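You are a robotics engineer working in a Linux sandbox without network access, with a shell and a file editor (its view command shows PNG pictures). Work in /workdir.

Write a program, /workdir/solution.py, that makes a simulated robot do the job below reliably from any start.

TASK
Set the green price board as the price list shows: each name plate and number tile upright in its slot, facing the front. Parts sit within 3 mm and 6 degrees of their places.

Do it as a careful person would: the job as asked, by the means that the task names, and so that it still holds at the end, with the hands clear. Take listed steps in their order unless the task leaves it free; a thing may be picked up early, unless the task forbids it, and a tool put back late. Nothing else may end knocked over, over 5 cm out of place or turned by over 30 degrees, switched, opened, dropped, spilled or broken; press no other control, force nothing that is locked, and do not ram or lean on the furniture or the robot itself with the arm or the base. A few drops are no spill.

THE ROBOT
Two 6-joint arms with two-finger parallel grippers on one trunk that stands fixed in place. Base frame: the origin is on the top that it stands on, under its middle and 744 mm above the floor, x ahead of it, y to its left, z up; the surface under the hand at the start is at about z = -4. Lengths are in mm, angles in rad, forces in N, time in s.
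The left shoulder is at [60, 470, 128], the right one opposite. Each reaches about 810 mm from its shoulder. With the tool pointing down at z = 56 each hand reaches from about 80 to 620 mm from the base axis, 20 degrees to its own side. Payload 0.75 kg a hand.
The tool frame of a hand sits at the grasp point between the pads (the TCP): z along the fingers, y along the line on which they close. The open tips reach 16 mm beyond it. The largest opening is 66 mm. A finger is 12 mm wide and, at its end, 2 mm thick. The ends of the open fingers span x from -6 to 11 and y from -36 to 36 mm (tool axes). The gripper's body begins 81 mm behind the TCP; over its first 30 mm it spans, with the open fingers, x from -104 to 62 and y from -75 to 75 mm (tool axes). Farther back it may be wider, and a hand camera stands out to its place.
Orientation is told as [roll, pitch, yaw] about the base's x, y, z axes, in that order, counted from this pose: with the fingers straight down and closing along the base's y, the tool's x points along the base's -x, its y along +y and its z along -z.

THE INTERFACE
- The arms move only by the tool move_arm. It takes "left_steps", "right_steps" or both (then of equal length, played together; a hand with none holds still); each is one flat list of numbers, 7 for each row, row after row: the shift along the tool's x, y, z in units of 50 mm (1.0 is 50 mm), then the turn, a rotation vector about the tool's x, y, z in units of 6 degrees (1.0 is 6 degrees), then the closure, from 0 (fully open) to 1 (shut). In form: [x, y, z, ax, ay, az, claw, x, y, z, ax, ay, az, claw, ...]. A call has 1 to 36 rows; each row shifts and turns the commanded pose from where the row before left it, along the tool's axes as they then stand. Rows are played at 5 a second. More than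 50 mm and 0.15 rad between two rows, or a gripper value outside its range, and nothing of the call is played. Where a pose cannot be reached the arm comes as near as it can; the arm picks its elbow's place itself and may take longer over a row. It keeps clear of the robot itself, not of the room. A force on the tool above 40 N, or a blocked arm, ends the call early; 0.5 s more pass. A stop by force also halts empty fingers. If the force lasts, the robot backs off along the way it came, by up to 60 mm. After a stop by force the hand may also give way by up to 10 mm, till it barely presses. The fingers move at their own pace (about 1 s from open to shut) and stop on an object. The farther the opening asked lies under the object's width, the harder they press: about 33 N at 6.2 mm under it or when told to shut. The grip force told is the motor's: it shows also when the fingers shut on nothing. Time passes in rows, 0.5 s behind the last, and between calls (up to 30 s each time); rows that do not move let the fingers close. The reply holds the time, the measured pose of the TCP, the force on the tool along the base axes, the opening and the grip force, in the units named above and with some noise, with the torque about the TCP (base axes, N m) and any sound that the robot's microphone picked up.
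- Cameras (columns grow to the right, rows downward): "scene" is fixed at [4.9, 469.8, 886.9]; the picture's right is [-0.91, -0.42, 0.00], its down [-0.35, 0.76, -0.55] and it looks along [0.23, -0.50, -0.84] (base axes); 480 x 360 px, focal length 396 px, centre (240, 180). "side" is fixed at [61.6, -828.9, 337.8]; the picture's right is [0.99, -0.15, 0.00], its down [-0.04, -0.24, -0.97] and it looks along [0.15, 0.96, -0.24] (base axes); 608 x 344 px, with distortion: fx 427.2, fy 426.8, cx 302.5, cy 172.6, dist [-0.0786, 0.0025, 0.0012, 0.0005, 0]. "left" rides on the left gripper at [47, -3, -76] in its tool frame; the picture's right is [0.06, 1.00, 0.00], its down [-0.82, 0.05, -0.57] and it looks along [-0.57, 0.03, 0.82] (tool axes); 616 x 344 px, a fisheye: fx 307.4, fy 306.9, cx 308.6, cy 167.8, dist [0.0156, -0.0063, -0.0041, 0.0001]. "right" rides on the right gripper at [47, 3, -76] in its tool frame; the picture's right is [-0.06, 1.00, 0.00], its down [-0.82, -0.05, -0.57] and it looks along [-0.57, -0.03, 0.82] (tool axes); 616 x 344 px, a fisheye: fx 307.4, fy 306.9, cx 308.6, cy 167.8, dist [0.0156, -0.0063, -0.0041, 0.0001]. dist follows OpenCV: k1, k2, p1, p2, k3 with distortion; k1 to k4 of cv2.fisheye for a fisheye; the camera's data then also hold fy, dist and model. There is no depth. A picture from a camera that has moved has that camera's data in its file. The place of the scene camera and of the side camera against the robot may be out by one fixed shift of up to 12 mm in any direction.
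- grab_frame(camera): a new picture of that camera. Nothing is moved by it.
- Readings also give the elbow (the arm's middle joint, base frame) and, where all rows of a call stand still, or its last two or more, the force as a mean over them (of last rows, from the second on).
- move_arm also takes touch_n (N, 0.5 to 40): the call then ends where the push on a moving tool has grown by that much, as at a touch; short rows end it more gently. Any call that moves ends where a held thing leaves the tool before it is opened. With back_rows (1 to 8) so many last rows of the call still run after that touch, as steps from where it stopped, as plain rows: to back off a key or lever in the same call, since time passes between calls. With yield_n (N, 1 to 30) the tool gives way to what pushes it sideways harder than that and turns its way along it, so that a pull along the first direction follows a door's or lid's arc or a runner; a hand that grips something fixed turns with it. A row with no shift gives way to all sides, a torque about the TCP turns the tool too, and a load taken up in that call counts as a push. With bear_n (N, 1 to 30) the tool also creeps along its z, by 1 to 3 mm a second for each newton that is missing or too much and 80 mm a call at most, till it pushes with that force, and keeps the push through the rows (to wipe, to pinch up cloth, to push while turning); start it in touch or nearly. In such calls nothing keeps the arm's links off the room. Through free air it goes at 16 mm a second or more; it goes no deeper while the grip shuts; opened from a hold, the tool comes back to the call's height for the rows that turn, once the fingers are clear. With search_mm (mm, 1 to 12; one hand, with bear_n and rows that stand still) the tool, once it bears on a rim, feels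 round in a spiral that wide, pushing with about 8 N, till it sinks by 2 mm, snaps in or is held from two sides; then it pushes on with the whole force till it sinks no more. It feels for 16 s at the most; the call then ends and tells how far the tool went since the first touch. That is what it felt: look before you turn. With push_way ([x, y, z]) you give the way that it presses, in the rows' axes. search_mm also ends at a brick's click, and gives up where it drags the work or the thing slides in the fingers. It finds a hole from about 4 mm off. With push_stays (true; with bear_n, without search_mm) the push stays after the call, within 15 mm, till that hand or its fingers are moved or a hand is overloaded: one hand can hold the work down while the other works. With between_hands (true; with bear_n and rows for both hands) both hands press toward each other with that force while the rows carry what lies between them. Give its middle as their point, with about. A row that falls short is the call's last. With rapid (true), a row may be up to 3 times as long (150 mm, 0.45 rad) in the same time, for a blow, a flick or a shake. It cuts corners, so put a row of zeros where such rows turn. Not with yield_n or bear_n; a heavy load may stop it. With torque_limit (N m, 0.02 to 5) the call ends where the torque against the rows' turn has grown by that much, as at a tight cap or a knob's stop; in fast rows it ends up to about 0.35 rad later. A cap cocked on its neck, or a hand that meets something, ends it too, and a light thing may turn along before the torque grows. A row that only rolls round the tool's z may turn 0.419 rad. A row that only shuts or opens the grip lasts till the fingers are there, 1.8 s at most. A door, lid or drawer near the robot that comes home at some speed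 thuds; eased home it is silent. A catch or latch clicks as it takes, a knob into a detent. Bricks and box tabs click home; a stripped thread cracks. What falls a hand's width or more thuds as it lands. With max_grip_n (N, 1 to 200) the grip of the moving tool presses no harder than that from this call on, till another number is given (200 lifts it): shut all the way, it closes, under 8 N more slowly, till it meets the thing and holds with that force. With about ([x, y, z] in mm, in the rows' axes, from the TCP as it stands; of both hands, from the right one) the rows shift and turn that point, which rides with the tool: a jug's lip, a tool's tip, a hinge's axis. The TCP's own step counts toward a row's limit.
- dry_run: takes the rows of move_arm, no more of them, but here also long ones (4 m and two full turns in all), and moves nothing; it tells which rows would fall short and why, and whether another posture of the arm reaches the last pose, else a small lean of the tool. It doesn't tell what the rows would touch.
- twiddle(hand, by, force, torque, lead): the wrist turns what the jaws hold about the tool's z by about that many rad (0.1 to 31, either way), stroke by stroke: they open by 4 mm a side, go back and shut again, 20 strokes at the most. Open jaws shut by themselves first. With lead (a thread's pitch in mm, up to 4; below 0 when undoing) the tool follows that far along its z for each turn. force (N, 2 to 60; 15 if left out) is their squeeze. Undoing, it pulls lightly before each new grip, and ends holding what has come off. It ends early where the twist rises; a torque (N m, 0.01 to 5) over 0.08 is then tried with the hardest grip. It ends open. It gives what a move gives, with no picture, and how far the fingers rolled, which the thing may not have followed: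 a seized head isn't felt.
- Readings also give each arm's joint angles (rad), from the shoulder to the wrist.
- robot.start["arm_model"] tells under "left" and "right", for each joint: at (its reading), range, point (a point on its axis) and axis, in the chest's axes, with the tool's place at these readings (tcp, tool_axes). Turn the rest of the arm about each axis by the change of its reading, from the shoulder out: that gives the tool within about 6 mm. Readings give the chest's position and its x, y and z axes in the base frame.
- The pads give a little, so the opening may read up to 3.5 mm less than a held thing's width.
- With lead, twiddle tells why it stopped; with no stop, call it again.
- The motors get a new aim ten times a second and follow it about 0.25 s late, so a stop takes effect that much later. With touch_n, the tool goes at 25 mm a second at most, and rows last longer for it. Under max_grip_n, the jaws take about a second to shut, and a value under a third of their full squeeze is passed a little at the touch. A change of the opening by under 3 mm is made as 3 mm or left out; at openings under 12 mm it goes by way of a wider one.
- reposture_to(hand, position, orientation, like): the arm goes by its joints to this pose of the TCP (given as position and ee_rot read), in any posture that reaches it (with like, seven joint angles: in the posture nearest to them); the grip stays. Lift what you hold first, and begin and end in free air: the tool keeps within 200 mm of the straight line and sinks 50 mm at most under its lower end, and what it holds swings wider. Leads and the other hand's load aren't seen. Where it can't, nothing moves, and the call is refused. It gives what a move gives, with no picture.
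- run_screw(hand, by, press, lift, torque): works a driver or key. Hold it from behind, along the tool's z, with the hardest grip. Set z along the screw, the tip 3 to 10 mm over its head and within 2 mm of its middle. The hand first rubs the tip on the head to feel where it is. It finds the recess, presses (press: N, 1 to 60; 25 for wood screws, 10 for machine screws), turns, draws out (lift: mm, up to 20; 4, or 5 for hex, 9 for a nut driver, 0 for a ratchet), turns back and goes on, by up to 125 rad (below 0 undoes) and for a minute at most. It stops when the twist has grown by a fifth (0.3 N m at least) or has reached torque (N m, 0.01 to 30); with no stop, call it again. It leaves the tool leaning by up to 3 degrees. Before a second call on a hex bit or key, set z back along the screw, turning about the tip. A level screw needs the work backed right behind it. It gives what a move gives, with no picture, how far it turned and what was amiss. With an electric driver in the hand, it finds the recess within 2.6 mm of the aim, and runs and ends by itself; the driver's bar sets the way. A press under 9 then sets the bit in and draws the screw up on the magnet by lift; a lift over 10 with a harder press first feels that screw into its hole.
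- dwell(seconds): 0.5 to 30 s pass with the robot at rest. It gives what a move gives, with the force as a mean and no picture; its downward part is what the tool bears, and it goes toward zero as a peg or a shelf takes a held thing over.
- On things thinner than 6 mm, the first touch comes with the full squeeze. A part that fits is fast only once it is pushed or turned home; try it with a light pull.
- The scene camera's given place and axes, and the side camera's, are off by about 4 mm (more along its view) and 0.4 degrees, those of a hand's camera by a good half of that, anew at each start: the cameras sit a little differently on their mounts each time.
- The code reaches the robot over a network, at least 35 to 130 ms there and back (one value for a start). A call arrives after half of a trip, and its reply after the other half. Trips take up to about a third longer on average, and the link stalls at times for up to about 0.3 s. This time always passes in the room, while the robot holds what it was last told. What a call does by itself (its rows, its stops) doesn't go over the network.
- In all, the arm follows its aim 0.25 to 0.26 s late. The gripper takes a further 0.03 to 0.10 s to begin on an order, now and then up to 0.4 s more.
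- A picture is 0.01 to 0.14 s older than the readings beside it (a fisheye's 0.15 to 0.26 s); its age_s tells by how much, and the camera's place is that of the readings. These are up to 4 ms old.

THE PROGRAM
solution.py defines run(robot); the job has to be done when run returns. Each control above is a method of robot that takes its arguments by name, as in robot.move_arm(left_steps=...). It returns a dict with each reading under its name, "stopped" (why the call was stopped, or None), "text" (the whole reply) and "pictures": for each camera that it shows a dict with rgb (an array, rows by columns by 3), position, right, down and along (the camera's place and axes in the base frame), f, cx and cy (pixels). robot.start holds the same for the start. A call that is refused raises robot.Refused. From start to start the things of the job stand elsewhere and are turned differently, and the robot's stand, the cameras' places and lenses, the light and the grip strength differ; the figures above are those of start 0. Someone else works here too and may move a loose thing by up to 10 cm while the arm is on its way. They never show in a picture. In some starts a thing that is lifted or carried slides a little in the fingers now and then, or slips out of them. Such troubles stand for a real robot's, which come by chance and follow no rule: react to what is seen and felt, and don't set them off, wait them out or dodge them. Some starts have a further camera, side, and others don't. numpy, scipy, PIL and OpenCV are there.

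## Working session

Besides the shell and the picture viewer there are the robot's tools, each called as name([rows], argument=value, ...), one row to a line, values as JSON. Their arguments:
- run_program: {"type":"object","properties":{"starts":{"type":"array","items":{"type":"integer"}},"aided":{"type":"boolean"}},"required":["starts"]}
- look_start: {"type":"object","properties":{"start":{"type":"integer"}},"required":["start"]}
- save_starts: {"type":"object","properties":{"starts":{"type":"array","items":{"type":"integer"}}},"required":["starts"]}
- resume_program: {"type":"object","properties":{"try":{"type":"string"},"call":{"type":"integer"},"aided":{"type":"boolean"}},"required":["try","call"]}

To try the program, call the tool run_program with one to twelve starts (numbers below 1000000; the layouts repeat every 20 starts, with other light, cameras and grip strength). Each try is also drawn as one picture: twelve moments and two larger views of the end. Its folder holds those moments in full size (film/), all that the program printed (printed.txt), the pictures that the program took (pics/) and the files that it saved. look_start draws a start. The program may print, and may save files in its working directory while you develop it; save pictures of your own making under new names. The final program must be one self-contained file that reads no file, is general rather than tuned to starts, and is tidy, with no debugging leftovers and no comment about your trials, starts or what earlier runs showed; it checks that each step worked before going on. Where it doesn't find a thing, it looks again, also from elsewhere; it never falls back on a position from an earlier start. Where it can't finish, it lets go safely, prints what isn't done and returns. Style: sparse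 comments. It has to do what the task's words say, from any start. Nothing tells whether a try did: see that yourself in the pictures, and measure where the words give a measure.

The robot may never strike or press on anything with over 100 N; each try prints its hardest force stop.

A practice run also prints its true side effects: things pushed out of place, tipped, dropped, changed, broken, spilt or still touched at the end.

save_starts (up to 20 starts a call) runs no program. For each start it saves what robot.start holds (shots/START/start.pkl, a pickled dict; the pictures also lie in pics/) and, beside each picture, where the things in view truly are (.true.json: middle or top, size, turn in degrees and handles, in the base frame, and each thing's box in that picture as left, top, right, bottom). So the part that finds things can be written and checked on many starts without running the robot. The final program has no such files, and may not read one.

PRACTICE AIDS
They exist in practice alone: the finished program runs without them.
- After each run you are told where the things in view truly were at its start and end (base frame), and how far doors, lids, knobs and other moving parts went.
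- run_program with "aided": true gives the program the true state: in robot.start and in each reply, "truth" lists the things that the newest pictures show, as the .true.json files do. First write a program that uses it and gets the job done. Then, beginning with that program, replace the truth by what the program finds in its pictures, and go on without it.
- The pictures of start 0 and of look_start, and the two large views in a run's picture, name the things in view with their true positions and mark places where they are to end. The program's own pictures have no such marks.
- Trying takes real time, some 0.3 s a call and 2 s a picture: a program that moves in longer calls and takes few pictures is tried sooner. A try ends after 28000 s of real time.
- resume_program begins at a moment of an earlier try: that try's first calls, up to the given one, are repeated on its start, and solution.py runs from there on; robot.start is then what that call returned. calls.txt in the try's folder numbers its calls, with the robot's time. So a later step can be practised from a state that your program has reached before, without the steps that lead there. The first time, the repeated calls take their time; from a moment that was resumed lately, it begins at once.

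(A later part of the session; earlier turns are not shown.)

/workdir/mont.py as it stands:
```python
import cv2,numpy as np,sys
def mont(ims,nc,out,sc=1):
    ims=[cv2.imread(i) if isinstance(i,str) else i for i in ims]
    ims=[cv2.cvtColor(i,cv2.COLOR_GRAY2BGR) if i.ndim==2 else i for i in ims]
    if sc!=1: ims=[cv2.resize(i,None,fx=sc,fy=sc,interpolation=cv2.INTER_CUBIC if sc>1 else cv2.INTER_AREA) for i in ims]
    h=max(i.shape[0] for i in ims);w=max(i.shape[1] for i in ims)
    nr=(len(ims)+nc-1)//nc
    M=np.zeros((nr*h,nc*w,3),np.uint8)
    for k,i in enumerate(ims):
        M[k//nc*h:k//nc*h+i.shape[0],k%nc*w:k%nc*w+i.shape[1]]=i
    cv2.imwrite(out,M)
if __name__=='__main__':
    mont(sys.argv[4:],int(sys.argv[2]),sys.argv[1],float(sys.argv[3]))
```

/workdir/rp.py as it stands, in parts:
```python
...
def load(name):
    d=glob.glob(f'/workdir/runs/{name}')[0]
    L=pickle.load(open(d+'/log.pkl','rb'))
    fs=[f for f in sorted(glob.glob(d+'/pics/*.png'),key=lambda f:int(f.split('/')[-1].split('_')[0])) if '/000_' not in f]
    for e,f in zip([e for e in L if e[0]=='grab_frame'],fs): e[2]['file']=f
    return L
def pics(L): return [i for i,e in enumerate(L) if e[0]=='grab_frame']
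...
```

run_program(starts=[3,5,7,8,9,10,12,13], aided=true)

```text
start 3: the program ran to its end; ended at 525 s after 323 calls; force stops 0; side effects: none; picture: runs/013_start3/film.png
truly, at the start (base frame, mm): price board middle [261.0, 46.0, 52.0], turned -87.0 degrees; kiwi name plate middle [303.0, 318.0, 55.0], turned -113.0 degrees; number zero tile middle [327.0, -186.0, 25.0], turned -101.0 degrees; number seven tile middle [408.0, -249.0, 45.0], turned -101.0 degrees; number five tile middle [354.0, -285.0, 35.0], turned -101.0 degrees; avocado name plate middle [176.0, 372.0, 25.0], turned -113.0 degrees; number one tile middle [309.0, -276.0, 25.0], turned -101.0 degrees; number four tile middle [363.0, -240.0, 35.0], turned -101.0 degrees; number eight tile middle [399.0, -294.0, 45.0], turned -101.0 degrees; lime name plate middle [218.0, 354.0, 35.0], turned -113.0 degrees; number zero tile middle [318.0, -231.0, 25.0], turned -101.0 degrees; number five tile middle [345.0, -330.0, 35.0], turned -101.0 degrees; number nine tile middle [390.0, -339.0, 45.0], turned -101.0 degrees; number six tile middle [417.0, -203.0, 45.0], turned -101.0 degrees; number three tile middle [372.0, -195.0, 35.0], turned -101.0 degrees; price list middle [527.0, 115.0, 125.0], turned -92.0 degrees
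truly, at the end (base frame, mm): price board middle [261.0, 46.0, 52.0], turned -87.0 degrees; kiwi name plate middle [206.0, 128.0, 30.0], turned -87.0 degrees; number zero tile middle [212.0, 12.0, 30.0], turned -87.0 degrees; number seven tile middle [216.0, -43.0, 30.0], turned -87.0 degrees; number five tile middle [218.0, -85.0, 30.0], turned -86.0 degrees; avocado name plate middle [256.0, 131.0, 62.0], turned -87.0 degrees; number one tile middle [263.0, 16.0, 62.0], turned -87.0 degrees; number four tile middle [266.0, -41.0, 62.0], turned -86.0 degrees; number eight tile middle [268.0, -82.0, 62.0], turned -87.0 degrees; lime name plate middle [305.0, 135.0, 94.0], turned -87.0 degrees; number zero tile middle [312.0, 18.0, 94.0], turned -87.0 degrees; number five tile middle [316.0, -37.0, 94.0], turned -87.0 degrees; number nine tile middle [318.0, -79.0, 94.0], turned -86.0 degrees; lemon name plate middle [260.0, 336.0, 45.0], turned -113.0 degrees; number two tile middle [300.0, -321.0, 25.0], turned -101.0 degrees; plate holder middle [239.0, 345.0, 16.0], turned -113.0 degrees
undone []
calls 324 cpu 35

start 5: the program ran to its end; ended at 564 s after 341 calls; force stops 0; side effects: none; picture: runs/013_start5/film.png
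truly, at the start (base frame, mm): price board middle [305.0, 6.0, 58.0], turned -95.0 degrees; kiwi name plate middle [321.0, 306.0, 61.0], turned -93.0 degrees; number zero tile middle [318.0, -284.0, 31.0], turned -75.0 degrees; number seven tile middle [418.0, -305.0, 51.0], turned -75.0 degrees; number five tile middle [386.0, -361.0, 41.0], turned -75.0 degrees; avocado name plate middle [183.0, 312.0, 31.0], turned -93.0 degrees; number one tile middle [341.0, -373.0, 31.0], turned -75.0 degrees; number four tile middle [374.0, -317.0, 41.0], turned -75.0 degrees; number eight tile middle [430.0, -350.0, 51.0], turned -75.0 degrees; lime name plate middle [229.0, 310.0, 41.0], turned -93.0 degrees; number zero tile middle [329.0, -328.0, 31.0], turned -75.0 degrees; number five tile middle [397.0, -406.0, 41.0], turned -75.0 degrees; number nine tile middle [442.0, -394.0, 51.0], turned -75.0 degrees; number three tile middle [362.0, -272.0, 41.0], turned -75.0 degrees; number six tile middle [407.0, -261.0, 51.0], turned -75.0 degrees; tile holder middle [380.0, -339.0, 17.0], turned -75.0 degrees
truly, at the end (base frame, mm): price board middle [305.0, 6.0, 58.0], turned -95.0 degrees; kiwi name plate middle [262.0, 97.0, 36.0], turned -95.0 degrees; number zero tile middle [253.0, -20.0, 36.0], turned -95.0 degrees; number seven tile middle [248.0, -76.0, 36.0], turned -95.0 degrees; number five tile middle [245.0, -117.0, 36.0], turned -95.0 degrees; avocado name plate middle [313.0, 92.0, 68.0], turned -95.0 degrees; number one tile middle [303.0, -24.0, 68.0], turned -95.0 degrees; number four tile middle [298.0, -80.0, 68.0], turned -95.0 degrees; number eight tile middle [295.0, -122.0, 68.0], turned -95.0 degrees; lime name plate middle [363.0, 88.0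, 100.0], turned -95.0 degrees; number zero tile middle [353.0, -28.0, 100.0], turned -95.0 degrees; number five tile middle [348.0, -83.0, 100.0], turned -95.0 degrees; number nine tile middle [345.0, -125.0, 100.0], turned -95.0 degrees; number two tile middle [352.0, -418.0, 31.0], turned -75.0 degrees; lemon name plate middle [275.0, 308.0, 51.0], turned -93.0 degrees; tile holder middle [378.0, -340.0, 17.0], turned -75.0 degrees
undone []
calls 342 cpu 34

start 7: the program ran to its end; ended at 593 s after 356 calls; force stops 0; side effects: none; picture: runs/013_start7/film.png
truly, at the start (base frame, mm): price board middle [290.0, 75.0, 52.0], turned -86.0 degrees; kiwi name plate middle [355.0, 354.0, 55.0], turned -115.0 degrees; number zero tile middle [236.0, -158.0, 25.0], turned -89.0 degrees; number seven tile middle [329.0, -202.0, 45.0], turned -89.0 degrees; number five tile middle [284.0, -249.0, 35.0], turned -89.0 degrees; avocado name plate middle [230.0, 414.0, 25.0], turned -115.0 degrees; number one tile middle [238.0, -250.0, 25.0], turned -89.0 degrees; number four tile middle [283.0, -203.0, 35.0], turned -89.0 degrees; number eight tile middle [330.0, -248.0, 45.0], turned -89.0 degrees; lime name plate middle [272.0, 394.0, 35.0], turned -115.0 degrees; number zero tile middle [237.0, -204.0, 25.0], turned -89.0 degrees; number five tile middle [285.0, -295.0, 35.0], turned -89.0 degrees; number nine tile middle [331.0, -294.0, 45.0], turned -89.0 degrees; number six tile middle [328.0, -156.0, 45.0], turned -89.0 degrees; number three tile middle [282.0, -157.0, 35.0], turned -89.0 degrees; tile holder middle [284.0, -226.0, 11.0], turned -89.0 degrees
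truly, at the end (base frame, mm): price board middle [290.0, 75.0, 52.0], turned -86.0 degrees; kiwi name plate middle [234.0, 156.0, 30.0], turned -86.0 degrees; number zero tile middle [343.0, 49.0, 94.0], turned -86.0 degrees; number seven tile middle [247.0, -15.0, 30.0], turned -86.0 degrees; number five tile middle [347.0, -7.0, 94.0], turned -86.0 degrees; avocado name plate middle [284.0, 161.0, 62.0], turned -86.0 degrees; number one tile middle [293.0, 45.0, 62.0], turned -85.0 degrees; number four tile middle [297.0, -11.0, 62.0], turned -86.0 degrees; number eight tile middle [300.0, -53.0, 62.0], turned -86.0 degrees; lime name plate middle [333.0, 165.0, 94.0], turned -86.0 degrees; number zero tile middle [243.0, 41.0, 30.0], turned -85.0 degrees; number five tile middle [250.0, -57.0, 30.0], turned -86.0 degrees; number nine tile middle [350.0, -49.0, 94.0], turned -85.0 degrees; lemon name plate middle [313.0, 374.0, 45.0], turned -115.0 degrees; plate holder middle [292.0, 384.0, 16.0], turned -115.0 degrees; number two tile middle [238.0, -296.0, 25.0], turned -89.0 degrees
undone []
calls 357 cpu 35

start 8: the program ran to its end; ended at 620 s after 361 calls; force stops 0; side effects: none; picture: runs/013_start8/film.png
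truly, at the start (base frame, mm): price board middle [307.0, -20.0, 55.0], turned -90.0 degrees; kiwi name plate middle [278.0, 243.0, 58.0], turned -93.0 degrees; number zero tile middle [295.0, -275.0, 28.0], turned -115.0 degrees; number seven tile middle [359.0, -355.0, 48.0], turned -115.0 degrees; number five tile middle [298.0, -377.0, 38.0], turned -115.0 degrees; avocado name plate middle [140.0, 250.0, 28.0], turned -93.0 degrees; number one tile middle [256.0, -358.0, 28.0], turned -115.0 degrees; number four tile middle [317.0, -336.0, 38.0], turned -115.0 degrees; number eight tile middle [339.0, -397.0, 48.0], turned -115.0 degrees; lime name plate middle [186.0, 248.0, 38.0], turned -93.0 degrees; number zero tile middle [275.0, -316.0, 28.0], turned -115.0 degrees; number five tile middle [278.0, -419.0, 38.0], turned -115.0 degrees; number nine tile middle [320.0, -439.0, 48.0], turned -115.0 degrees; number six tile middle [378.0, -313.0, 48.0], turned -115.0 degrees; tile holder middle [307.0, -357.0, 14.0], turned -115.0 degrees; number two tile middle [237.0, -400.0, 28.0], turned -115.0 degrees
truly, at the end (base frame, mm): price board middle [307.0, -20.0, 55.0], turned -90.0 degrees; kiwi name plate middle [257.0, 65.0, 33.0], turned -90.0 degrees; number zero tile middle [357.0, -50.0, 97.0], turned -90.0 degrees; number seven tile middle [257.0, -106.0, 33.0], turned -90.0 degrees; number five tile middle [257.0, -148.0, 33.0], turned -90.0 degrees; avocado name plate middle [308.0, 65.0, 65.0], turned -90.0 degrees; number one tile middle [307.0, -51.0, 65.0], turned -90.0 degrees; number four tile middle [307.0, -106.0, 65.0], turned -90.0 degrees; number eight tile middle [307.0, -148.0, 65.0], turned -90.0 degrees; lime name plate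 middle [357.0, 65.0, 97.0], turned -90.0 degrees; number zero tile middle [257.0, -50.0, 33.0], turned -90.0 degrees; number five tile middle [357.0, -106.0, 97.0], turned -90.0 degrees; number nine tile middle [357.0, -149.0, 97.0], turned -90.0 degrees; number two tile middle [236.0, -400.0, 28.0], turned -115.0 degrees; tile holder middle [307.0, -357.0, 14.0], turned -115.0 degrees; number six tile middle [378.0, -314.0, 48.0], turned -115.0 degrees
undone []
calls 362 cpu 41

start 9: the program ran to its end; ended at 532 s after 336 calls; force stops 0; side effects: none; picture: runs/013_start9/film.png
truly, at the start (base frame, mm): price board middle [246.0, 67.0, 58.0], turned -78.0 degrees; kiwi name plate middle [378.0, 427.0, 61.0], turned -74.0 degrees; number zero tile middle [259.0, -163.0, 31.0], turned -84.0 degrees; number seven tile middle [355.0, -199.0, 51.0], turned -84.0 degrees; number five tile middle [314.0, -250.0, 41.0], turned -84.0 degrees; avocado name plate middle [246.0, 388.0, 31.0], turned -74.0 degrees; number one tile middle [268.0, -254.0, 31.0], turned -84.0 degrees; number four tile middle [309.0, -204.0, 41.0], turned -84.0 degrees; number eight tile middle [359.0, -245.0, 51.0], turned -84.0 degrees; lime name plate middle [290.0, 401.0, 41.0], turned -74.0 degrees; number zero tile middle [263.0, -209.0, 31.0], turned -84.0 degrees; number five tile middle [318.0, -296.0, 41.0], turned -84.0 degrees; number nine tile middle [364.0, -291.0, 51.0], turned -84.0 degrees; number six tile middle [350.0, -154.0, 51.0], turned -84.0 degrees; number three tile middle [304.0, -158.0, 41.0], turned -84.0 degrees; tile holder middle [311.0, -227.0, 17.0], turned -84.0 degrees
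truly, at the end (base frame, mm): price board middle [246.0, 67.0, 58.0], turned -78.0 degrees; kiwi name plate middle [179.0, 141.0, 36.0], turned -78.0 degrees; number zero tile middle [203.0, 27.0, 36.0], turned -78.0 degrees; number seven tile middle [215.0, -27.0, 36.0], turned -78.0 degrees; number five tile middle [312.0, -6.0, 100.0], turned -78.0 degrees; avocado name plate middle [227.0, 152.0, 68.0], turned -78.0 degrees; number one tile middle [252.0, 37.0, 68.0], turned -78.0 degrees; number four tile middle [264.0, -18.0, 68.0], turned -78.0 degrees; number eight tile middle [272.0, -58.0, 68.0], turned -78.0 degrees; lime name plate middle [276.0, 162.0, 100.0], turned -78.0 degrees; number zero tile middle [301.0, 49.0, 100.0], turned -78.0 degrees; number five tile middle [223.0, -68.0, 36.0], turned -78.0 degrees; number nine tile middle [321.0, -48.0, 100.0], turned -78.0 degrees; lemon name plate middle [334.0, 414.0, 51.0], turned -74.0 degrees; plate holder middle [312.0, 407.0, 22.0], turned -74.0 degrees; number two tile middle [272.0, -300.0, 31.0], turned -84.0 degrees
undone []
calls 337 cpu 36

start 10: the program ran to its end; ended at 529 s after 316 calls; force stops 0; side effects: none; picture: runs/013_start10/film.png
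truly, at the start (base frame, mm): price board middle [311.0, 38.0, 57.0], turned -92.0 degrees; kiwi name plate middle [400.0, 376.0, 60.0], turned -65.0 degrees; number zero tile middle [318.0, -240.0, 30.0], turned -88.0 degrees; number seven tile middle [412.0, -282.0, 50.0], turned -88.0 degrees; number five tile middle [367.0, -330.0, 40.0], turned -88.0 degrees; avocado name plate middle [275.0, 316.0, 30.0], turned -65.0 degrees; number one tile middle [322.0, -331.0, 30.0], turned -88.0 degrees; number four tile middle [366.0, -284.0, 40.0], turned -88.0 degrees; number eight tile middle [413.0, -328.0, 50.0], turned -88.0 degrees; lime name plate middle [317.0, 336.0, 40.0], turned -65.0 degrees; number zero tile middle [320.0, -286.0, 30.0], turned -88.0 degrees; number five tile middle [369.0, -376.0, 40.0], turned -88.0 degrees; number nine tile middle [415.0, -374.0, 50.0], turned -88.0 degrees; price list middle [575.0, 88.0, 130.0], turned -101.0 degrees; number three tile middle [364.0, -238.0, 40.0], turned -88.0 degrees; number six tile middle [410.0, -236.0, 50.0], turned -88.0 degrees
truly, at the end (base frame, mm): price board middle [311.0, 38.0, 57.0], turned -92.0 degrees; kiwi name plate middle [263.0, 125.0, 35.0], turned -92.0 degrees; number zero tile middle [260.0, 9.0, 35.0], turned -92.0 degrees; number seven tile middle [259.0, -46.0, 35.0], turned -92.0 degrees; number five tile middle [358.0, -49.0, 99.0], turned -92.0 degrees; avocado name plate middle [313.0, 124.0, 67.0], turned -92.0 degrees; number one tile middle [310.0, 8.0, 67.0], turned -91.0 degrees; number four tile middle [309.0, -48.0, 67.0], turned -92.0 degrees; number eight tile middle [307.0, -90.0, 67.0], turned -92.0 degrees; lime name plate middle [363.0, 122.0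, 99.0], turned -92.0 degrees; number zero tile middle [360.0, 7.0, 99.0], turned -92.0 degrees; number five tile middle [257.0, -89.0, 35.0], turned -92.0 degrees; number nine tile middle [357.0, -92.0, 99.0], turned -92.0 degrees; lemon name plate middle [358.0, 356.0, 50.0], turned -65.0 degrees; number two tile middle [323.0, -377.0, 30.0], turned -88.0 degrees; plate holder middle [337.0, 346.0, 21.0], turned -65.0 degrees
undone []
calls 317 cpu 38

start 12: the program ran to its end; ended at 729 s after 403 calls; force stops 0; side effects: none; picture: runs/013_start12/film.png
truly, at the start (base frame, mm): price board middle [366.0, 72.0, 57.0], turned -79.0 degrees; kiwi name plate middle [320.0, 359.0, 60.0], turned -106.0 degrees; number zero tile middle [331.0, -205.0, 30.0], turned -79.0 degrees; number seven tile middle [430.0, -231.0, 50.0], turned -79.0 degrees; number five tile middle [394.0, -286.0, 40.0], turned -79.0 degrees; avocado name plate middle [187.0, 398.0, 30.0], turned -106.0 degrees; number one tile middle [349.0, -295.0, 30.0], turned -79.0 degrees; number four tile middle [385.0, -241.0, 40.0], turned -79.0 degrees; number eight tile middle [439.0, -277.0, 50.0], turned -79.0 degrees; lime name plate middle [232.0, 385.0, 40.0], turned -106.0 degrees; number zero tile middle [340.0, -250.0, 30.0], turned -79.0 degrees; number five tile middle [404.0, -331.0, 40.0], turned -79.0 degrees; number nine tile middle [449.0, -322.0, 50.0], turned -79.0 degrees; number three tile middle [376.0, -196.0, 40.0], turned -79.0 degrees; number six tile middle [421.0, -186.0, 50.0], turned -79.0 degrees; lemon name plate middle [276.0, 372.0, 50.0], turned -106.0 degrees
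truly, at the end (base frame, mm): price board middle [366.0, 73.0, 57.0], turned -79.0 degrees; kiwi name plate middle [301.0, 148.0, 35.0], turned -79.0 degrees; number zero tile middle [421.0, 53.0, 99.0], turned -79.0 degrees; number seven tile middle [333.0, -22.0, 35.0], turned -79.0 degrees; number five tile middle [431.0, -2.0, 99.0], turned -79.0 degrees; avocado name plate middle [351.0, 157.0, 67.0], turned -79.0 degrees; number one tile middle [372.0, 43.0, 67.0], turned -79.0 degrees; number four tile middle [382.0, -12.0, 67.0], turned -79.0 degrees; number eight tile middle [390.0, -53.0, 67.0], turned -79.0 degrees; lime name plate middle [399.0, 166.0, 99.0], turned -79.0 degrees; number zero tile middle [323.0, 33.0, 35.0], turned -80.0 degrees; number five tile middle [341.0, -63.0, 35.0], turned -79.0 degrees; number nine tile middle [439.0, -44.0, 99.0], turned -79.0 degrees; lemon name plate middle [276.0, 372.0, 50.0], turned -106.0 degrees; plate holder middle [254.0, 379.0, 21.0], turned -106.0 degrees; number two tile middle [358.0, -340.0, 30.0], turned -79.0 degrees
undone []
calls 404 cpu 65

start 13: the program ran to its end; ended at 515 s after 325 calls; force stops 0; side effects: none; picture: runs/013_start13/film.png
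truly, at the start (base frame, mm): price board middle [324.0, 28.0, 59.0], turned -89.0 degrees; kiwi name plate middle [327.0, 380.0, 62.0], turned -59.0 degrees; number zero tile middle [116.0, -162.0, 32.0], turned -84.0 degrees; number seven tile middle [213.0, -198.0, 52.0], turned -84.0 degrees; number five tile middle [172.0, -249.0, 42.0], turned -84.0 degrees; avocado name plate middle [208.0, 310.0, 32.0], turned -59.0 degrees; number one tile middle [126.0, -253.0, 32.0], turned -84.0 degrees; number four tile middle [167.0, -203.0, 42.0], turned -84.0 degrees; number eight tile middle [217.0, -244.0, 52.0], turned -84.0 degrees; lime name plate middle [248.0, 333.0, 42.0], turned -59.0 degrees; number zero tile middle [121.0, -208.0, 32.0], turned -84.0 degrees; number five tile middle [176.0, -294.0, 42.0], turned -84.0 degrees; number nine tile middle [222.0, -289.0, 52.0], turned -84.0 degrees; number six tile middle [208.0, -152.0, 52.0], turned -84.0 degrees; price list middle [577.0, -18.0, 131.0], turned -88.0 degrees; number three tile middle [162.0, -157.0, 42.0], turned -84.0 degrees
truly, at the end (base frame, mm): price board middle [324.0, 28.0, 59.0], turned -89.0 degrees; kiwi name plate middle [273.0, 114.0, 37.0], turned -89.0 degrees; number zero tile middle [374.0, -2.0, 101.0], turned -89.0 degrees; number seven tile middle [275.0, -59.0, 37.0], turned -89.0 degrees; number five tile middle [275.0, -101.0, 37.0], turned -89.0 degrees; avocado name plate middle [322.0, 114.0, 69.0], turned -89.0 degrees; number one tile middle [324.0, -2.0, 69.0], turned -90.0 degrees; number four tile middle [325.0, -59.0, 69.0], turned -89.0 degrees; number eight tile middle [325.0, -100.0, 69.0], turned -88.0 degrees; lime name plate middle [372.0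, 115.0, 101.0], turned -89.0 degrees; number zero tile middle [274.0, -3.0, 37.0], turned -90.0 degrees; number five tile middle [375.0, -58.0, 101.0], turned -89.0 degrees; number nine tile middle [375.0, -100.0, 101.0], turned -89.0 degrees; lemon name plate middle [287.0, 357.0, 52.0], turned -59.0 degrees; plate holder middle [267.0, 345.0, 23.0], turned -59.0 degrees; number two tile middle [130.0, -300.0, 32.0], turned -84.0 degrees
undone []
calls 326 cpu 34
```

```bash
cd /workdir; ls runs/013_start3; cat runs/013_start3/printed.txt; du -sh runs; df -h . | tail -1; for s in 3 5 7 8 9 10 12 13; do echo == $s $(grep -c "edge_on True" runs/013_start$s/notes.txt); grep -E "TROUBLE|MOVED|stopped" runs/013_start$s/notes.txt | cut -c1-110; done; grep PLAN runs/013_start12/notes.txt
```

```text
calls.txt
film
film.png
log.pkl
notes.txt
pics
printed.txt
solution.py
undone []
calls 324 cpu 35
1.1G	runs
/dev/vda        252G  2.7G   79G   4% /
== 3 14
[78] edge_on True [-0.3 -3.3] 0.6 MOVED True
[101] edge_on True [-0.4 -3.4] 0.3 MOVED True
[145] edge_on True [-0.1 -4.2] 0.3 MOVED True
== 5 12
== 7 14
== 8 12
[255] edge_on True [-0.3 -4.6] -0.4 MOVED True
== 9 12
== 10 12
[118] edge_on True [-2.7 -6. ] -1.3 MOVED True
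[258] edge_on True [ 0.4 -1.4] 2.5 MOVED True
== 12 13
== 13 12
[76] plan PLAN 19>1 via 1 right 0.24
[99] plan PLAN 27>2 via 2 right 0.36
[123] plan PLAN 25>3 via 3 right 0.36
[151] plan PLAN 20>5 via 5 right 0.06
[179] plan PLAN 23>6 via 6 right 0.24
[206] plan PLAN 28>7 via 7 right 0.36
[231] plan PLAN 24>10 via 10 right 0.03
[275] plan PLAN 18>9 via 9 right -0.30
[301] plan PLAN 29>11 via 11 right 0.11
[327] plan PLAN 33>0 via 0 left 0.35
[353] plan PLAN 30>4 via 4 left 0.03
[379] plan PLAN 31>8 via 8 left 0.29
```

run_program(starts=[14,16,18,19,20,22,26], aided=true)

```text
start 14: the program ran to its end; ended at 546 s after 343 calls; force stops 0; side effects: none; picture: runs/014_start14/film.png
truly, at the start (base frame, mm): price board middle [303.0, 13.0, 58.0], turned -100.0 degrees; kiwi name plate middle [386.0, 333.0, 61.0], turned -91.0 degrees; number zero tile middle [343.0, -278.0, 31.0], turned -86.0 degrees; number seven tile middle [438.0, -316.0, 51.0], turned -86.0 degrees; number five tile middle [396.0, -366.0, 41.0], turned -86.0 degrees; avocado name plate middle [248.0, 335.0, 31.0], turned -91.0 degrees; number one tile middle [350.0, -369.0, 31.0], turned -86.0 degrees; number four tile middle [392.0, -320.0, 41.0], turned -86.0 degrees; number eight tile middle [442.0, -362.0, 51.0], turned -86.0 degrees; lime name plate middle [294.0, 335.0, 41.0], turned -91.0 degrees; number zero tile middle [346.0, -324.0, 31.0], turned -86.0 degrees; number five tile middle [399.0, -412.0, 41.0], turned -86.0 degrees; number nine tile middle [445.0, -408.0, 51.0], turned -86.0 degrees; number three tile middle [389.0, -274.0, 41.0], turned -86.0 degrees; number six tile middle [435.0, -271.0, 51.0], turned -86.0 degrees; number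 two tile middle [354.0, -415.0, 31.0], turned -86.0 degrees
truly, at the end (base frame, mm): price board middle [303.0, 13.0, 58.0], turned -100.0 degrees; kiwi name plate middle [269.0, 108.0, 36.0], turned -100.0 degrees; number zero tile middle [248.0, -7.0, 36.0], turned -101.0 degrees; number seven tile middle [238.0, -62.0, 36.0], turned -101.0 degrees; number five tile middle [337.0, -80.0, 100.0], turned -100.0 degrees; avocado name plate middle [319.0, 98.0, 68.0], turned -100.0 degrees; number one tile middle [298.0, -16.0, 68.0], turned -101.0 degrees; number four tile middle [288.0, -71.0, 68.0], turned -100.0 degrees; number eight tile middle [280.0, -112.0, 68.0], turned -100.0 degrees; lime name plate middle [368.0, 89.0, 100.0], turned -101.0 degrees; number zero tile middle [347.0, -25.0, 100.0], turned -100.0 degrees; number five tile middle [231.0, -103.0, 36.0], turned -100.0 degrees; number nine tile middle [329.0, -122.0, 100.0], turned -100.0 degrees; number two tile middle [352.0, -415.0, 31.0], turned -86.0 degrees; lemon name plate middle [340.0, 334.0, 51.0], turned -91.0 degrees; plate holder middle [317.0, 334.0, 22.0], turned -91.0 degrees
undone []
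calls 344 cpu 31

start 16: the program ran to its end; ended at 578 s after 336 calls; force stops 0; side effects: none; picture: runs/014_start16/film.png
truly, at the start (base frame, mm): price board middle [313.0, 82.0, 52.0], turned -94.0 degrees; kiwi name plate middle [376.0, 371.0, 55.0], turned -82.0 degrees; number zero tile middle [289.0, -148.0, 25.0], turned -117.0 degrees; number seven tile middle [350.0, -230.0, 45.0], turned -117.0 degrees; number five tile middle [289.0, -250.0, 35.0], turned -117.0 degrees; avocado name plate middle [240.0, 351.0, 25.0], turned -82.0 degrees; number one tile middle [248.0, -230.0, 25.0], turned -117.0 degrees; number four tile middle [309.0, -209.0, 35.0], turned -117.0 degrees; number eight tile middle [330.0, -271.0, 45.0], turned -117.0 degrees; lime name plate middle [285.0, 358.0, 35.0], turned -82.0 degrees; number zero tile middle [268.0, -189.0, 25.0], turned -117.0 degrees; number five tile middle [268.0, -292.0, 35.0], turned -117.0 degrees; number nine tile middle [309.0, -312.0, 45.0], turned -117.0 degrees; number six tile middle [371.0, -189.0, 45.0], turned -117.0 degrees; number three tile middle [330.0, -168.0, 35.0], turned -117.0 degrees; price list middle [534.0, 21.0, 124.0], turned -86.0 degrees
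truly, at the end (base frame, mm): price board middle [313.0, 82.0, 52.0], turned -94.0 degrees; kiwi name plate middle [269.0, 171.0, 30.0], turned -94.0 degrees; number zero tile middle [261.0, 55.0, 30.0], turned -94.0 degrees; number seven tile middle [258.0, 0.0, 30.0], turned -94.0 degrees; number five tile middle [357.0, -7.0, 94.0], turned -94.0 degrees; avocado name plate middle [319.0, 167.0, 62.0], turned -94.0 degrees; number one tile middle [311.0, 51.0, 62.0], turned -94.0 degrees; number four tile middle [307.0, -4.0, 62.0], turned -94.0 degrees; number eight tile middle [305.0, -46.0, 62.0], turned -94.0 degrees; lime name plate middle [368.0, 165.0, 94.0], turned -94.0 degrees; number zero tile middle [361.0, 48.0, 94.0], turned -94.0 degrees; number five tile middle [254.0, -43.0, 30.0], turned -94.0 degrees; number nine tile middle [354.0, -50.0, 94.0], turned -94.0 degrees; lemon name plate middle [331.0, 364.0, 45.0], turned -82.0 degrees; plate holder middle [308.0, 361.0, 16.0], turned -82.0 degrees; number two tile middle [227.0, -271.0, 25.0], turned -117.0 degrees
undone []
calls 337 cpu 33

start 18: the program ran to its end; ended at 801 s after 418 calls; force stops 0; side effects: none; picture: runs/014_start18/film.png
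truly, at the start (base frame, mm): price board middle [370.0, 57.0, 60.0], turned -85.0 degrees; kiwi name plate middle [453.0, 340.0, 63.0], turned -114.0 degrees; number zero tile middle [217.0, -228.0, 33.0], turned -88.0 degrees; number seven tile middle [310.0, -271.0, 53.0], turned -88.0 degrees; number five tile middle [266.0, -318.0, 43.0], turned -88.0 degrees; avocado name plate middle [327.0, 396.0, 33.0], turned -114.0 degrees; number one tile middle [220.0, -320.0, 33.0], turned -88.0 degrees; number four tile middle [264.0, -272.0, 43.0], turned -88.0 degrees; number eight tile middle [312.0, -317.0, 53.0], turned -88.0 degrees; lime name plate middle [369.0, 377.0, 43.0], turned -114.0 degrees; number zero tile middle [218.0, -274.0, 33.0], turned -88.0 degrees; number five tile middle [267.0, -364.0, 43.0], turned -88.0 degrees; number nine tile middle [313.0, -362.0, 53.0], turned -88.0 degrees; number six tile middle [309.0, -225.0, 53.0], turned -88.0 degrees; number three tile middle [263.0, -226.0, 43.0], turned -88.0 degrees; tile holder middle [265.0, -295.0, 19.0], turned -88.0 degrees
truly, at the end (base frame, mm): price board middle [370.0, 57.0, 60.0], turned -85.0 degrees; kiwi name plate middle [435.0, 348.0, 51.0], turned -114.0 degrees; number zero tile middle [422.0, 31.0, 102.0], turned -85.0 degrees; number seven tile middle [328.0, -33.0, 38.0], turned -85.0 degrees; number five tile middle [427.0, -25.0, 102.0], turned -85.0 degrees; avocado name plate middle [363.0, 143.0, 70.0], turned -85.0 degrees; number one tile middle [373.0, 27.0, 70.0], turned -85.0 degrees; number four tile middle [377.0, -29.0, 70.0], turned -85.0 degrees; number eight tile middle [382.0, -71.0, 70.0], turned -85.0 degrees; lime name plate middle [369.0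, 377.0, 43.0], turned -114.0 degrees; number zero tile middle [323.0, 22.0, 38.0], turned -85.0 degrees; number five tile middle [332.0, -76.0, 38.0], turned -85.0 degrees; number nine tile middle [431.0, -67.0, 102.0], turned -85.0 degrees; lemon name plate middle [408.0, 360.0, 53.0], turned -114.0 degrees; number two tile middle [220.0, -366.0, 33.0], turned -88.0 degrees; plate holder middle [390.0, 368.0, 24.0], turned -114.0 degrees
9 out of reach
0 it slipped from the fingers
8 no longer there: plate holder
8 no longer there: plate holder
8 no longer there: plate holder
8 no longer there: plate holder
8 no longer there: plate holder
8 no longer there: plate holder
undone [0, 8]
calls 419 cpu 65

start 19: the program ran to its end; ended at 555 s after 338 calls; force stops 0; side effects: none; picture: runs/014_start19/film.png
truly, at the start (base frame, mm): price board middle [348.0, 34.0, 59.0], turned -107.0 degrees; kiwi name plate middle [462.0, 383.0, 62.0], turned -69.0 degrees; number zero tile middle [271.0, -210.0, 32.0], turned -104.0 degrees; number seven tile middle [349.0, -277.0, 52.0], turned -104.0 degrees; number five tile middle [294.0, -311.0, 42.0], turned -104.0 degrees; avocado name plate middle [333.0, 334.0, 32.0], turned -69.0 degrees; number one tile middle [249.0, -300.0, 32.0], turned -104.0 degrees; number four tile middle [305.0, -266.0, 42.0], turned -104.0 degrees; number eight tile middle [338.0, -322.0, 52.0], turned -104.0 degrees; lime name plate middle [376.0, 350.0, 42.0], turned -69.0 degrees; number zero tile middle [260.0, -255.0, 32.0], turned -104.0 degrees; number five tile middle [283.0, -355.0, 42.0], turned -104.0 degrees; number nine tile middle [328.0, -366.0, 52.0], turned -104.0 degrees; number six tile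 middle [360.0, -232.0, 52.0], turned -104.0 degrees; number three tile middle [316.0, -221.0, 42.0], turned -104.0 degrees; tile holder middle [299.0, -288.0, 18.0], turned -104.0 degrees
truly, at the end (base frame, mm): price board middle [348.0, 34.0, 59.0], turned -107.0 degrees; kiwi name plate middle [325.0, 131.0, 37.0], turned -107.0 degrees; number zero tile middle [387.0, -9.0, 101.0], turned -107.0 degrees; number seven tile middle [276.0, -34.0, 37.0], turned -107.0 degrees; number five tile middle [372.0, -62.0, 101.0], turned -107.0 degrees; avocado name plate middle [373.0, 117.0, 69.0], turned -107.0 degrees; number one tile middle [340.0, 6.0, 69.0], turned -106.0 degrees; number four tile middle [323.0, -48.0, 69.0], turned -107.0 degrees; number eight tile middle [312.0, -88.0, 69.0], turned -107.0 degrees; lime name plate middle [421.0, 103.0, 101.0], turned -107.0 degrees; number zero tile middle [292.0, 20.0, 37.0], turned -107.0 degrees; number five tile middle [264.0, -74.0, 37.0], turned -107.0 degrees; number nine tile middle [359.0, -103.0, 101.0], turned -107.0 degrees; lemon name plate middle [419.0, 366.0, 52.0], turned -69.0 degrees; number two tile middle [238.0, -344.0, 32.0], turned -104.0 degrees; plate holder middle [398.0, 358.0, 23.0], turned -69.0 degrees
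undone []
calls 339 cpu 31

start 20: the program ran to its end; ended at 518 s after 329 calls; force stops 0; side effects: none; picture: runs/014_start20/film.png
truly, at the start (base frame, mm): price board middle [312.0, 19.0, 54.0], turned -99.0 degrees; kiwi name plate middle [369.0, 284.0, 57.0], turned -96.0 degrees; number zero tile middle [247.0, -206.0, 27.0], turned -106.0 degrees; number seven tile middle [323.0, -275.0, 47.0], turned -106.0 degrees; number five tile middle [266.0, -307.0, 37.0], turned -106.0 degrees; avocado name plate middle [232.0, 298.0, 27.0], turned -96.0 degrees; number one tile middle [222.0, -294.0, 27.0], turned -106.0 degrees; number four tile middle [279.0, -262.0, 37.0], turned -106.0 degrees; number eight tile middle [311.0, -319.0, 47.0], turned -106.0 degrees; lime name plate middle [278.0, 293.0, 37.0], turned -96.0 degrees; number zero tile middle [234.0, -250.0, 27.0], turned -106.0 degrees; number five tile middle [254.0, -351.0, 37.0], turned -106.0 degrees; number nine tile middle [298.0, -363.0, 47.0], turned -106.0 degrees; price list middle [525.0, 81.0, 127.0], turned -96.0 degrees; lemon name plate middle [323.0, 288.0, 47.0], turned -96.0 degrees; number six tile middle [335.0, -230.0, 47.0], turned -106.0 degrees
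truly, at the end (base frame, mm): price board middle [312.0, 19.0, 54.0], turned -99.0 degrees; kiwi name plate middle [276.0, 112.0, 32.0], turned -99.0 degrees; number zero tile middle [258.0, -3.0, 32.0], turned -99.0 degrees; number seven tile middle [249.0, -59.0, 32.0], turned -99.0 degrees; number five tile middle [243.0, -100.0, 32.0], turned -99.0 degrees; avocado name plate middle [326.0, 104.0, 64.0], turned -99.0 degrees; number one tile middle [308.0, -11.0, 64.0], turned -99.0 degrees; number four tile middle [299.0, -66.0, 64.0], turned -99.0 degrees; number eight tile middle [293.0, -108.0, 64.0], turned -99.0 degrees; lime name plate middle [375.0, 96.0, 96.0], turned -99.0 degrees; number zero tile middle [357.0, -18.0, 96.0], turned -99.0 degrees; number five tile middle [348.0, -74.0, 96.0], turned -99.0 degrees; number nine tile middle [342.0, -115.0, 96.0], turned -99.0 degrees; number two tile middle [210.0, -339.0, 27.0], turned -106.0 degrees; lemon name plate middle [323.0, 288.0, 47.0], turned -96.0 degrees; plate holder middle [300.0, 291.0, 18.0], turned -96.0 degrees
undone []
calls 330 cpu 33

start 22: the program ran to its end; ended at 602 s after 358 calls; force stops 0; side effects: none; picture: runs/014_start22/film.png
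truly, at the start (base frame, mm): price board middle [306.0, 15.0, 54.0], turned -105.0 degrees; kiwi name plate middle [492.0, 333.0, 57.0], turned -94.0 degrees; number zero tile middle [327.0, -208.0, 27.0], turned -102.0 degrees; number seven tile middle [408.0, -273.0, 47.0], turned -102.0 degrees; number five tile middle [353.0, -308.0, 37.0], turned -102.0 degrees; avocado name plate middle [354.0, 342.0, 27.0], turned -94.0 degrees; number one tile middle [308.0, -298.0, 27.0], turned -102.0 degrees; number four tile middle [363.0, -263.0, 37.0], turned -102.0 degrees; number eight tile middle [398.0, -318.0, 47.0], turned -102.0 degrees; lime name plate middle [400.0, 339.0, 37.0], turned -94.0 degrees; number zero tile middle [318.0, -253.0, 27.0], turned -102.0 degrees; number five tile middle [343.0, -353.0, 37.0], turned -102.0 degrees; number nine tile middle [388.0, -363.0, 47.0], turned -102.0 degrees; number three tile middle [372.0, -218.0, 37.0], turned -102.0 degrees; number six tile middle [417.0, -228.0, 47.0], turned -102.0 degrees; tile holder middle [358.0, -286.0, 13.0], turned -102.0 degrees
truly, at the end (base frame, mm): price board middle [306.0, 15.0, 54.0], turned -105.0 degrees; kiwi name plate middle [280.0, 111.0, 32.0], turned -105.0 degrees; number zero tile middle [249.0, -1.0, 32.0], turned -106.0 degrees; number seven tile middle [235.0, -54.0, 32.0], turned -106.0 degrees; number five tile middle [331.0, -81.0, 96.0], turned -106.0 degrees; avocado name plate middle [328.0, 98.0, 64.0], turned -105.0 degrees; number one tile middle [298.0, -14.0, 64.0], turned -105.0 degrees; number four tile middle [283.0, -68.0, 64.0], turned -106.0 degrees; number eight tile middle [272.0, -108.0, 64.0], turned -106.0 degrees; lime name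 plate middle [376.0, 84.0, 96.0], turned -106.0 degrees; number zero tile middle [346.0, -27.0, 96.0], turned -105.0 degrees; number five tile middle [224.0, -95.0, 32.0], turned -105.0 degrees; number nine tile middle [320.0, -122.0, 96.0], turned -105.0 degrees; number two tile middle [298.0, -343.0, 27.0], turned -102.0 degrees; lemon name plate middle [446.0, 336.0, 47.0], turned -94.0 degrees; plate holder middle [423.0, 338.0, 18.0], turned -94.0 degrees
undone []
calls 359 cpu 41

start 26: the program ran to its end; ended at 569 s after 354 calls; force stops 0; side effects: none; picture: runs/014_start26/film.png
truly, at the start (base frame, mm): price board middle [401.0, 8.0, 55.0], turned -88.0 degrees; kiwi name plate middle [327.0, 356.0, 58.0], turned -49.0 degrees; number zero tile middle [304.0, -276.0, 28.0], turned -71.0 degrees; number seven tile middle [406.0, -289.0, 48.0], turned -71.0 degrees; number five tile middle [378.0, -348.0, 38.0], turned -71.0 degrees; avocado name plate middle [222.0, 267.0, 28.0], turned -49.0 degrees; number one tile middle [335.0, -363.0, 28.0], turned -71.0 degrees; number four tile middle [363.0, -305.0, 38.0], turned -71.0 degrees; number eight tile middle [421.0, -333.0, 48.0], turned -71.0 degrees; lime name plate middle [257.0, 297.0, 38.0], turned -49.0 degrees; number zero tile middle [319.0, -320.0, 28.0], turned -71.0 degrees; number five tile middle [393.0, -391.0, 38.0], turned -71.0 degrees; number nine tile middle [437.0, -376.0, 48.0], turned -71.0 degrees; number six tile middle [391.0, -246.0, 48.0], turned -71.0 degrees; number three tile middle [348.0, -261.0, 38.0], turned -71.0 degrees; tile holder middle [370.0, -326.0, 14.0], turned -71.0 degrees
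truly, at the end (base frame, mm): price board middle [401.0, 8.0, 55.0], turned -88.0 degrees; kiwi name plate middle [348.0, 93.0, 33.0], turned -88.0 degrees; number zero tile middle [352.0, -23.0, 33.0], turned -88.0 degrees; number seven tile middle [354.0, -79.0, 33.0], turned -88.0 degrees; number five tile middle [355.0, -121.0, 33.0], turned -88.0 degrees; avocado name plate middle [398.0, 94.0, 65.0], turned -88.0 degrees; number one tile middle [402.0, -21.0, 65.0], turned -88.0 degrees; number four tile middle [404.0, -77.0, 65.0], turned -88.0 degrees; number eight tile middle [405.0, -120.0, 65.0], turned -88.0 degrees; lime name plate middle [449.0, 96.0, 97.0], turned -88.0 degrees; number zero tile middle [452.0, -20.0, 97.0], turned -88.0 degrees; number five tile middle [454.0, -76.0, 97.0], turned -88.0 degrees; number nine tile middle [456.0, -118.0, 97.0], turned -88.0 degrees; number two tile middle [350.0, -407.0, 28.0], turned -71.0 degrees; lemon name plate middle [292.0, 327.0, 48.0], turned -50.0 degrees; plate holder middle [274.0, 312.0, 19.0], turned -50.0 degrees
undone []
calls 355 cpu 31
```

```bash
cd /workdir && for s in 14 16 18 19 20 22 26; do echo == $s $(grep -c "edge_on True" runs/014_start$s/notes.txt); grep -E "TROUBLE|MOVED|stopped" runs/014_start$s/notes.txt | cut -c1-400; done; n=$(grep -m1 "slipped" runs/014_start18/notes.txt | awk -F'[][]' '{print $2}'); awk -F'[][]' -v n=$n '$2>=n-9 && $2<=n+14' runs/014_start18/notes.txt | cut -c1-150
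```

```text
== 14 12
== 16 12
== 18 13
[79] edge_on True [-0.3 -5.7] 0.7 MOVED True
[224] edge_on True [ 2.7 -2.1] 3.8 MOVED True
[224] trouble TROUBLE out of reach
[229] edge_on True [-2.9 -3.2] -3.4 MOVED True
[320] move_arm ['stopped: stopped in row 9 (left hand): the held thing left the tool; the commanded pose is now the measured one', 'stopped in row 9 (left hand): the held thing left the tool; the commanded pose is now the measured one']
[320] trouble TROUBLE it slipped from the fingers
[320] trouble TROUBLE it is lost
[320] trouble TROUBLE it is lost
[320] trouble TROUBLE it is lost
[320] trouble TROUBLE it is lost
[320] trouble TROUBLE it is lost
[346] trouble TROUBLE no longer there: plate holder
[360] trouble TROUBLE no longer there: plate holder
[374] trouble TROUBLE no longer there: plate holder
[388] trouble TROUBLE no longer there: plate holder
[402] trouble TROUBLE no longer there: plate holder
[416] trouble TROUBLE no longer there: plate holder
== 19 12
[134] edge_on True [ 0.  -4.6] 1.1 MOVED True
[305] edge_on True [-0.8 -6.5] 7.2 MOVED True
== 20 12
== 22 12
== 26 13
[311] glide left to [469.7 375.6 115.1] miss [ 0.2 -0.5 -1.5] F[-0.4 -1.2  2.2] o22.5
[312] track left price board q0.80 s75 [372.7  57.6 -84.7] z-0.9
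[312] track left plate holder q0.94 s242 [ 391.7  369.7 -113.9] z-0.9
[313] glide left to [469.7 375.6  81.1] miss [-0.8  0.5  0. ] F[-0.1  0.7  0.7] o22.5
[317] settle [ 0.5 -0.5  0.1]
[319] glide left to [469.5 375.5 105.9] miss [1.3 0.1 0.8] F[ 0.6 -0.1 -2.5] o4.8
[320] move_arm ['stopped: stopped in row 9 (left hand): the held thing left the tool; the commanded pose is now the measured one', 'stopped in row 9 (
[320] trouble TROUBLE it slipped from the fingers
[320] trouble TROUBLE it is lost
[320] trouble TROUBLE it is lost
[320] trouble TROUBLE it is lost
[320] trouble TROUBLE it is lost
[320] trouble TROUBLE it is lost
[321] dry_run ['every row is in reach: ']
[321] plan PLAN 30>4 via 4 left 0.34
[322] glide left to [343.6 431.5 131.1] miss [-1.1 -1.5 -3.9] F[1.1 0.  1.1] o66.0
[323] track left price board q0.90 s143 [372.7  57.7 -84.7] z-0.9
[323] track left plate holder q0.73 s384 [ 391.6  369.7 -113.9] z-0.8
[324] glide left to [343.5 431.5  85.2] miss [-1.5  0.4 -2.6] F[-1.  -0.2  1.4] o22.2
[325] track left price board q0.79 s27 [372.8  57.7 -84.8] z-0.8
[325] track left plate holder q0.68 s304 [ 391.6  369.8 -114. ] z-0.7
[326] glide left to [343.6 431.6  51.3] miss [-1.3  1.1 -2.3] F[-1.3 -0.2  2.2] o22.2
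[327] settle [-0.7  0.3 -0.5]
[329] glide left to [344.  431.4  76.4] miss [ 0.7 -0.3  0.9] F[-0.3  0.  -2.9] o4.8
[330] glide left to [344.2 216.8 164.4] miss [-0.6  0.   0.9] F[-2.1  3.1 -1.4] o4.8
[331] track left price board q0.87 s220 [373.   57.7 -84.8] z-0.7
[332] glide left to [352.9 179.4 154.4] miss [1.3 0.2 2. ] F[-3.   3.  -1.8] o4.8
[333] track left price board q0.71 s182 [373.1  57.5 -84.8] z-0.7
[333] edge_on True [-0.1  0.4] 0.4  True
[334] glide left to [362.2 178.6 113.9] miss [ 0.  -0.3 -1. ] F[ 1.1 -0.5  1. ] o4.8
[334] settle [ 0.1 -0.2 -1. ]
```

View /workdir/runs/014_start18/film.png

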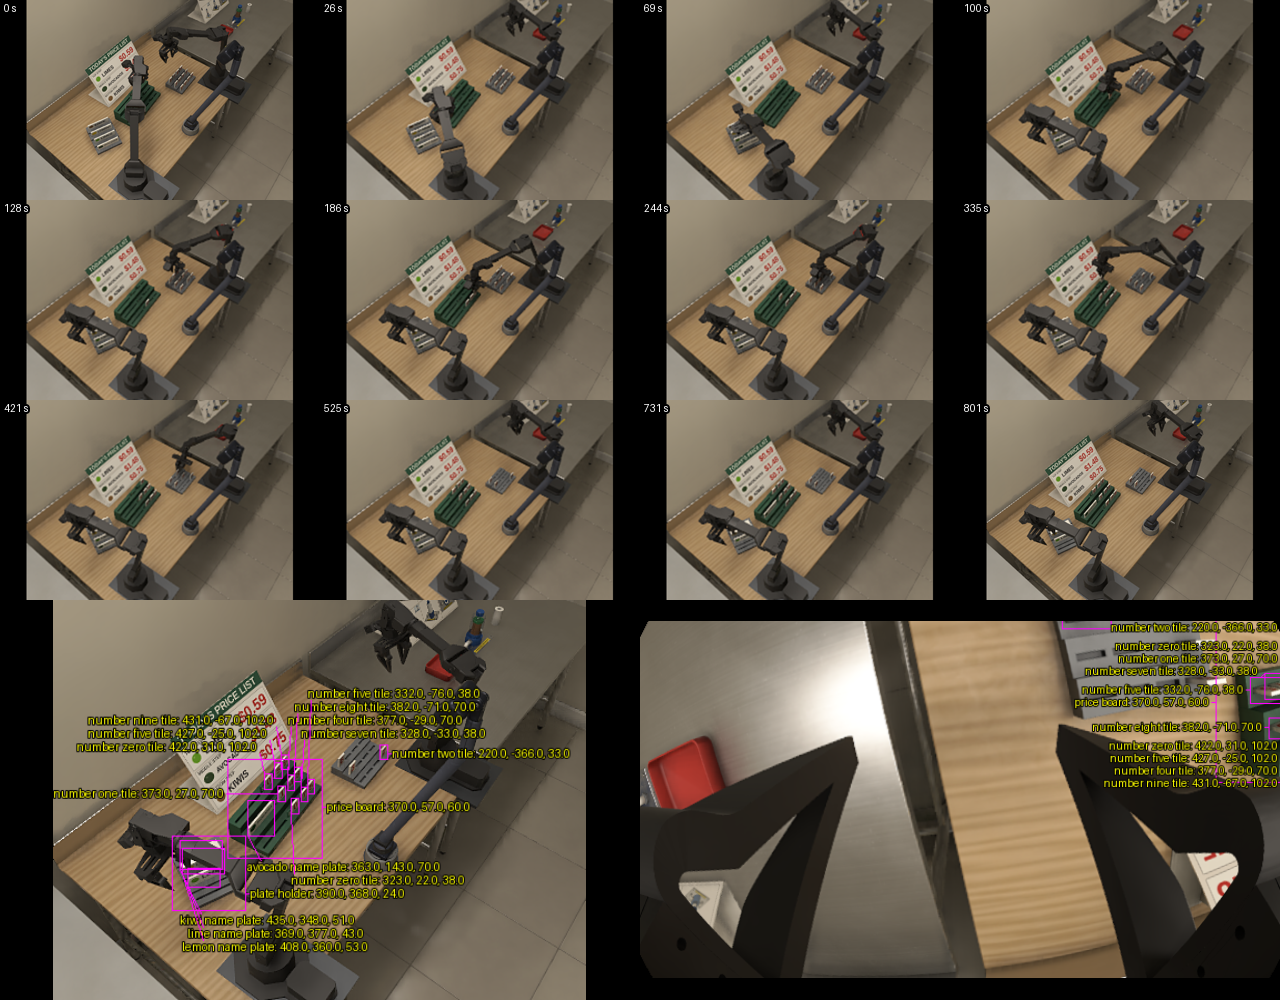

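```bash
cd /workdir && python3 - <<'E'
from rp import *
L=load('014_start18')
for i in range(317,323):
    e=L[i];r=e[2]
    if 'left_position' in r: print(i,e[0],r['time_s'],r['left_position'],r['left_opening'],r['left_grip_force'],len(e[1].get('left_steps',[]))//7)
print(L[320][2]['text'][:900])
print(np.array(L[320][1]['left_steps']).reshape(-1,7)[:12]*[50,50,50,6,6,6,1])
print([t for t in L[323][2]['truth'] if 'kiwi' in t['name']])
ps=[i for i in pics(L) if i>320]
mont([L[i][2]['file'] for i in [323,325,346]+[p for p in ps if p>346][:3]],2,'v/m.png')
E
```

```text
317 move_arm 540.1 [467.2, 373.0, 82.6] 22.5 0.1 2
318 move_arm 541.4 [467.5, 372.4, 82.5] 4.8 31.2 2
319 move_arm 543.4 [466.1, 372.1, 106.7] 4.8 30.6 7
320 move_arm 546.2 [444.9, 352.0, 205.8] 0.0 21.6 24
322 move_arm 549.1 [342.7, 428.6, 136.5] 66.0 0.1 11
time_s: 546.2
left_position: [444.9, 352.0, 205.8]
left_ee_rot: [-0.002, -0.046, -1.951]
left_contact_force: [-0.7, 0.3, -0.4]
left_moment: [0.0, -0.03, 0.03]
left_opening: 0.0
left_grip_force: 21.6
left_joint angles: [0.276, 0.15, 0.0, 1.456, 0.044, 1.543, -1.677]
left_elbow: [159.9, 441.9, 416.0]
right_position: [292.9, -514.9, 290.3]
right_ee_rot: [0.03, 0.269, -0.138]
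right_contact_force: [-0.2, 0.3, -0.4]
right_moment: [-0.02, 0.02, -0.01]
right_opening: 18.0
right_grip_force: 0.0
right_joint angles: [-0.201, -0.215, 0.0, 1.621, 0.014, 2.005, -0.056]
right_elbow: [54.8, -468.8, 434.1]
left joints allow a turn about the tool's z of: [1.222, -4.712]
chest position: [-0.3, -0.0, 128.1]
chest axes: [[1.0, 0.0, 0.0], [0.0, 1.0, 0.0], [0.0, 0.0, 1.0]]
stopped in row 9 (left hand): the held thing left the tool; the commanded pose is now the measured one
[[ -0.3   -1.17  -1.12   0.03  -0.01   0.     1.  ]
 [ -0.31   0.    -5.97   0.    -0.01   0.04   1.  ]
 [ -0.5    0.04  -9.81   0.    -0.02   0.07   1.  ]
 [ -8.29  -6.34  -1.44   0.73  -0.18  -1.27   1.  ]
 [ -7.35  -0.02 -13.51  -0.62   0.05  -0.86   1.  ]
 [ -4.05  -1.44 -19.53   0.03  -0.05  -0.27   1.  ]
 [ -4.57  -1.7  -22.21   0.04  -0.05  -0.3    1.  ]
 [ -4.97  -1.91 -24.49   0.04  -0.04  -0.33   1.  ]
 [-19.65 -11.89   0.14   0.85  -0.14  -2.64   1.  ]
 [-22.47 -10.77   1.42  -0.19  -0.11  -3.13   1.  ]
 [-21.73 -13.41   1.31   0.23  -0.09  -3.13   1.  ]
 [-20.57 -14.33   1.25   0.23  -0.06  -3.07   1.  ]]
[{'name': 'kiwi name plate', 'centre': [435.0, 348.0, 51.0], 'size': [130.0, 6.0, 52.0], 'yaw': -114.0, 'tilt': 90, 'foot_top_z': [48.0, 54.0]}]
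```

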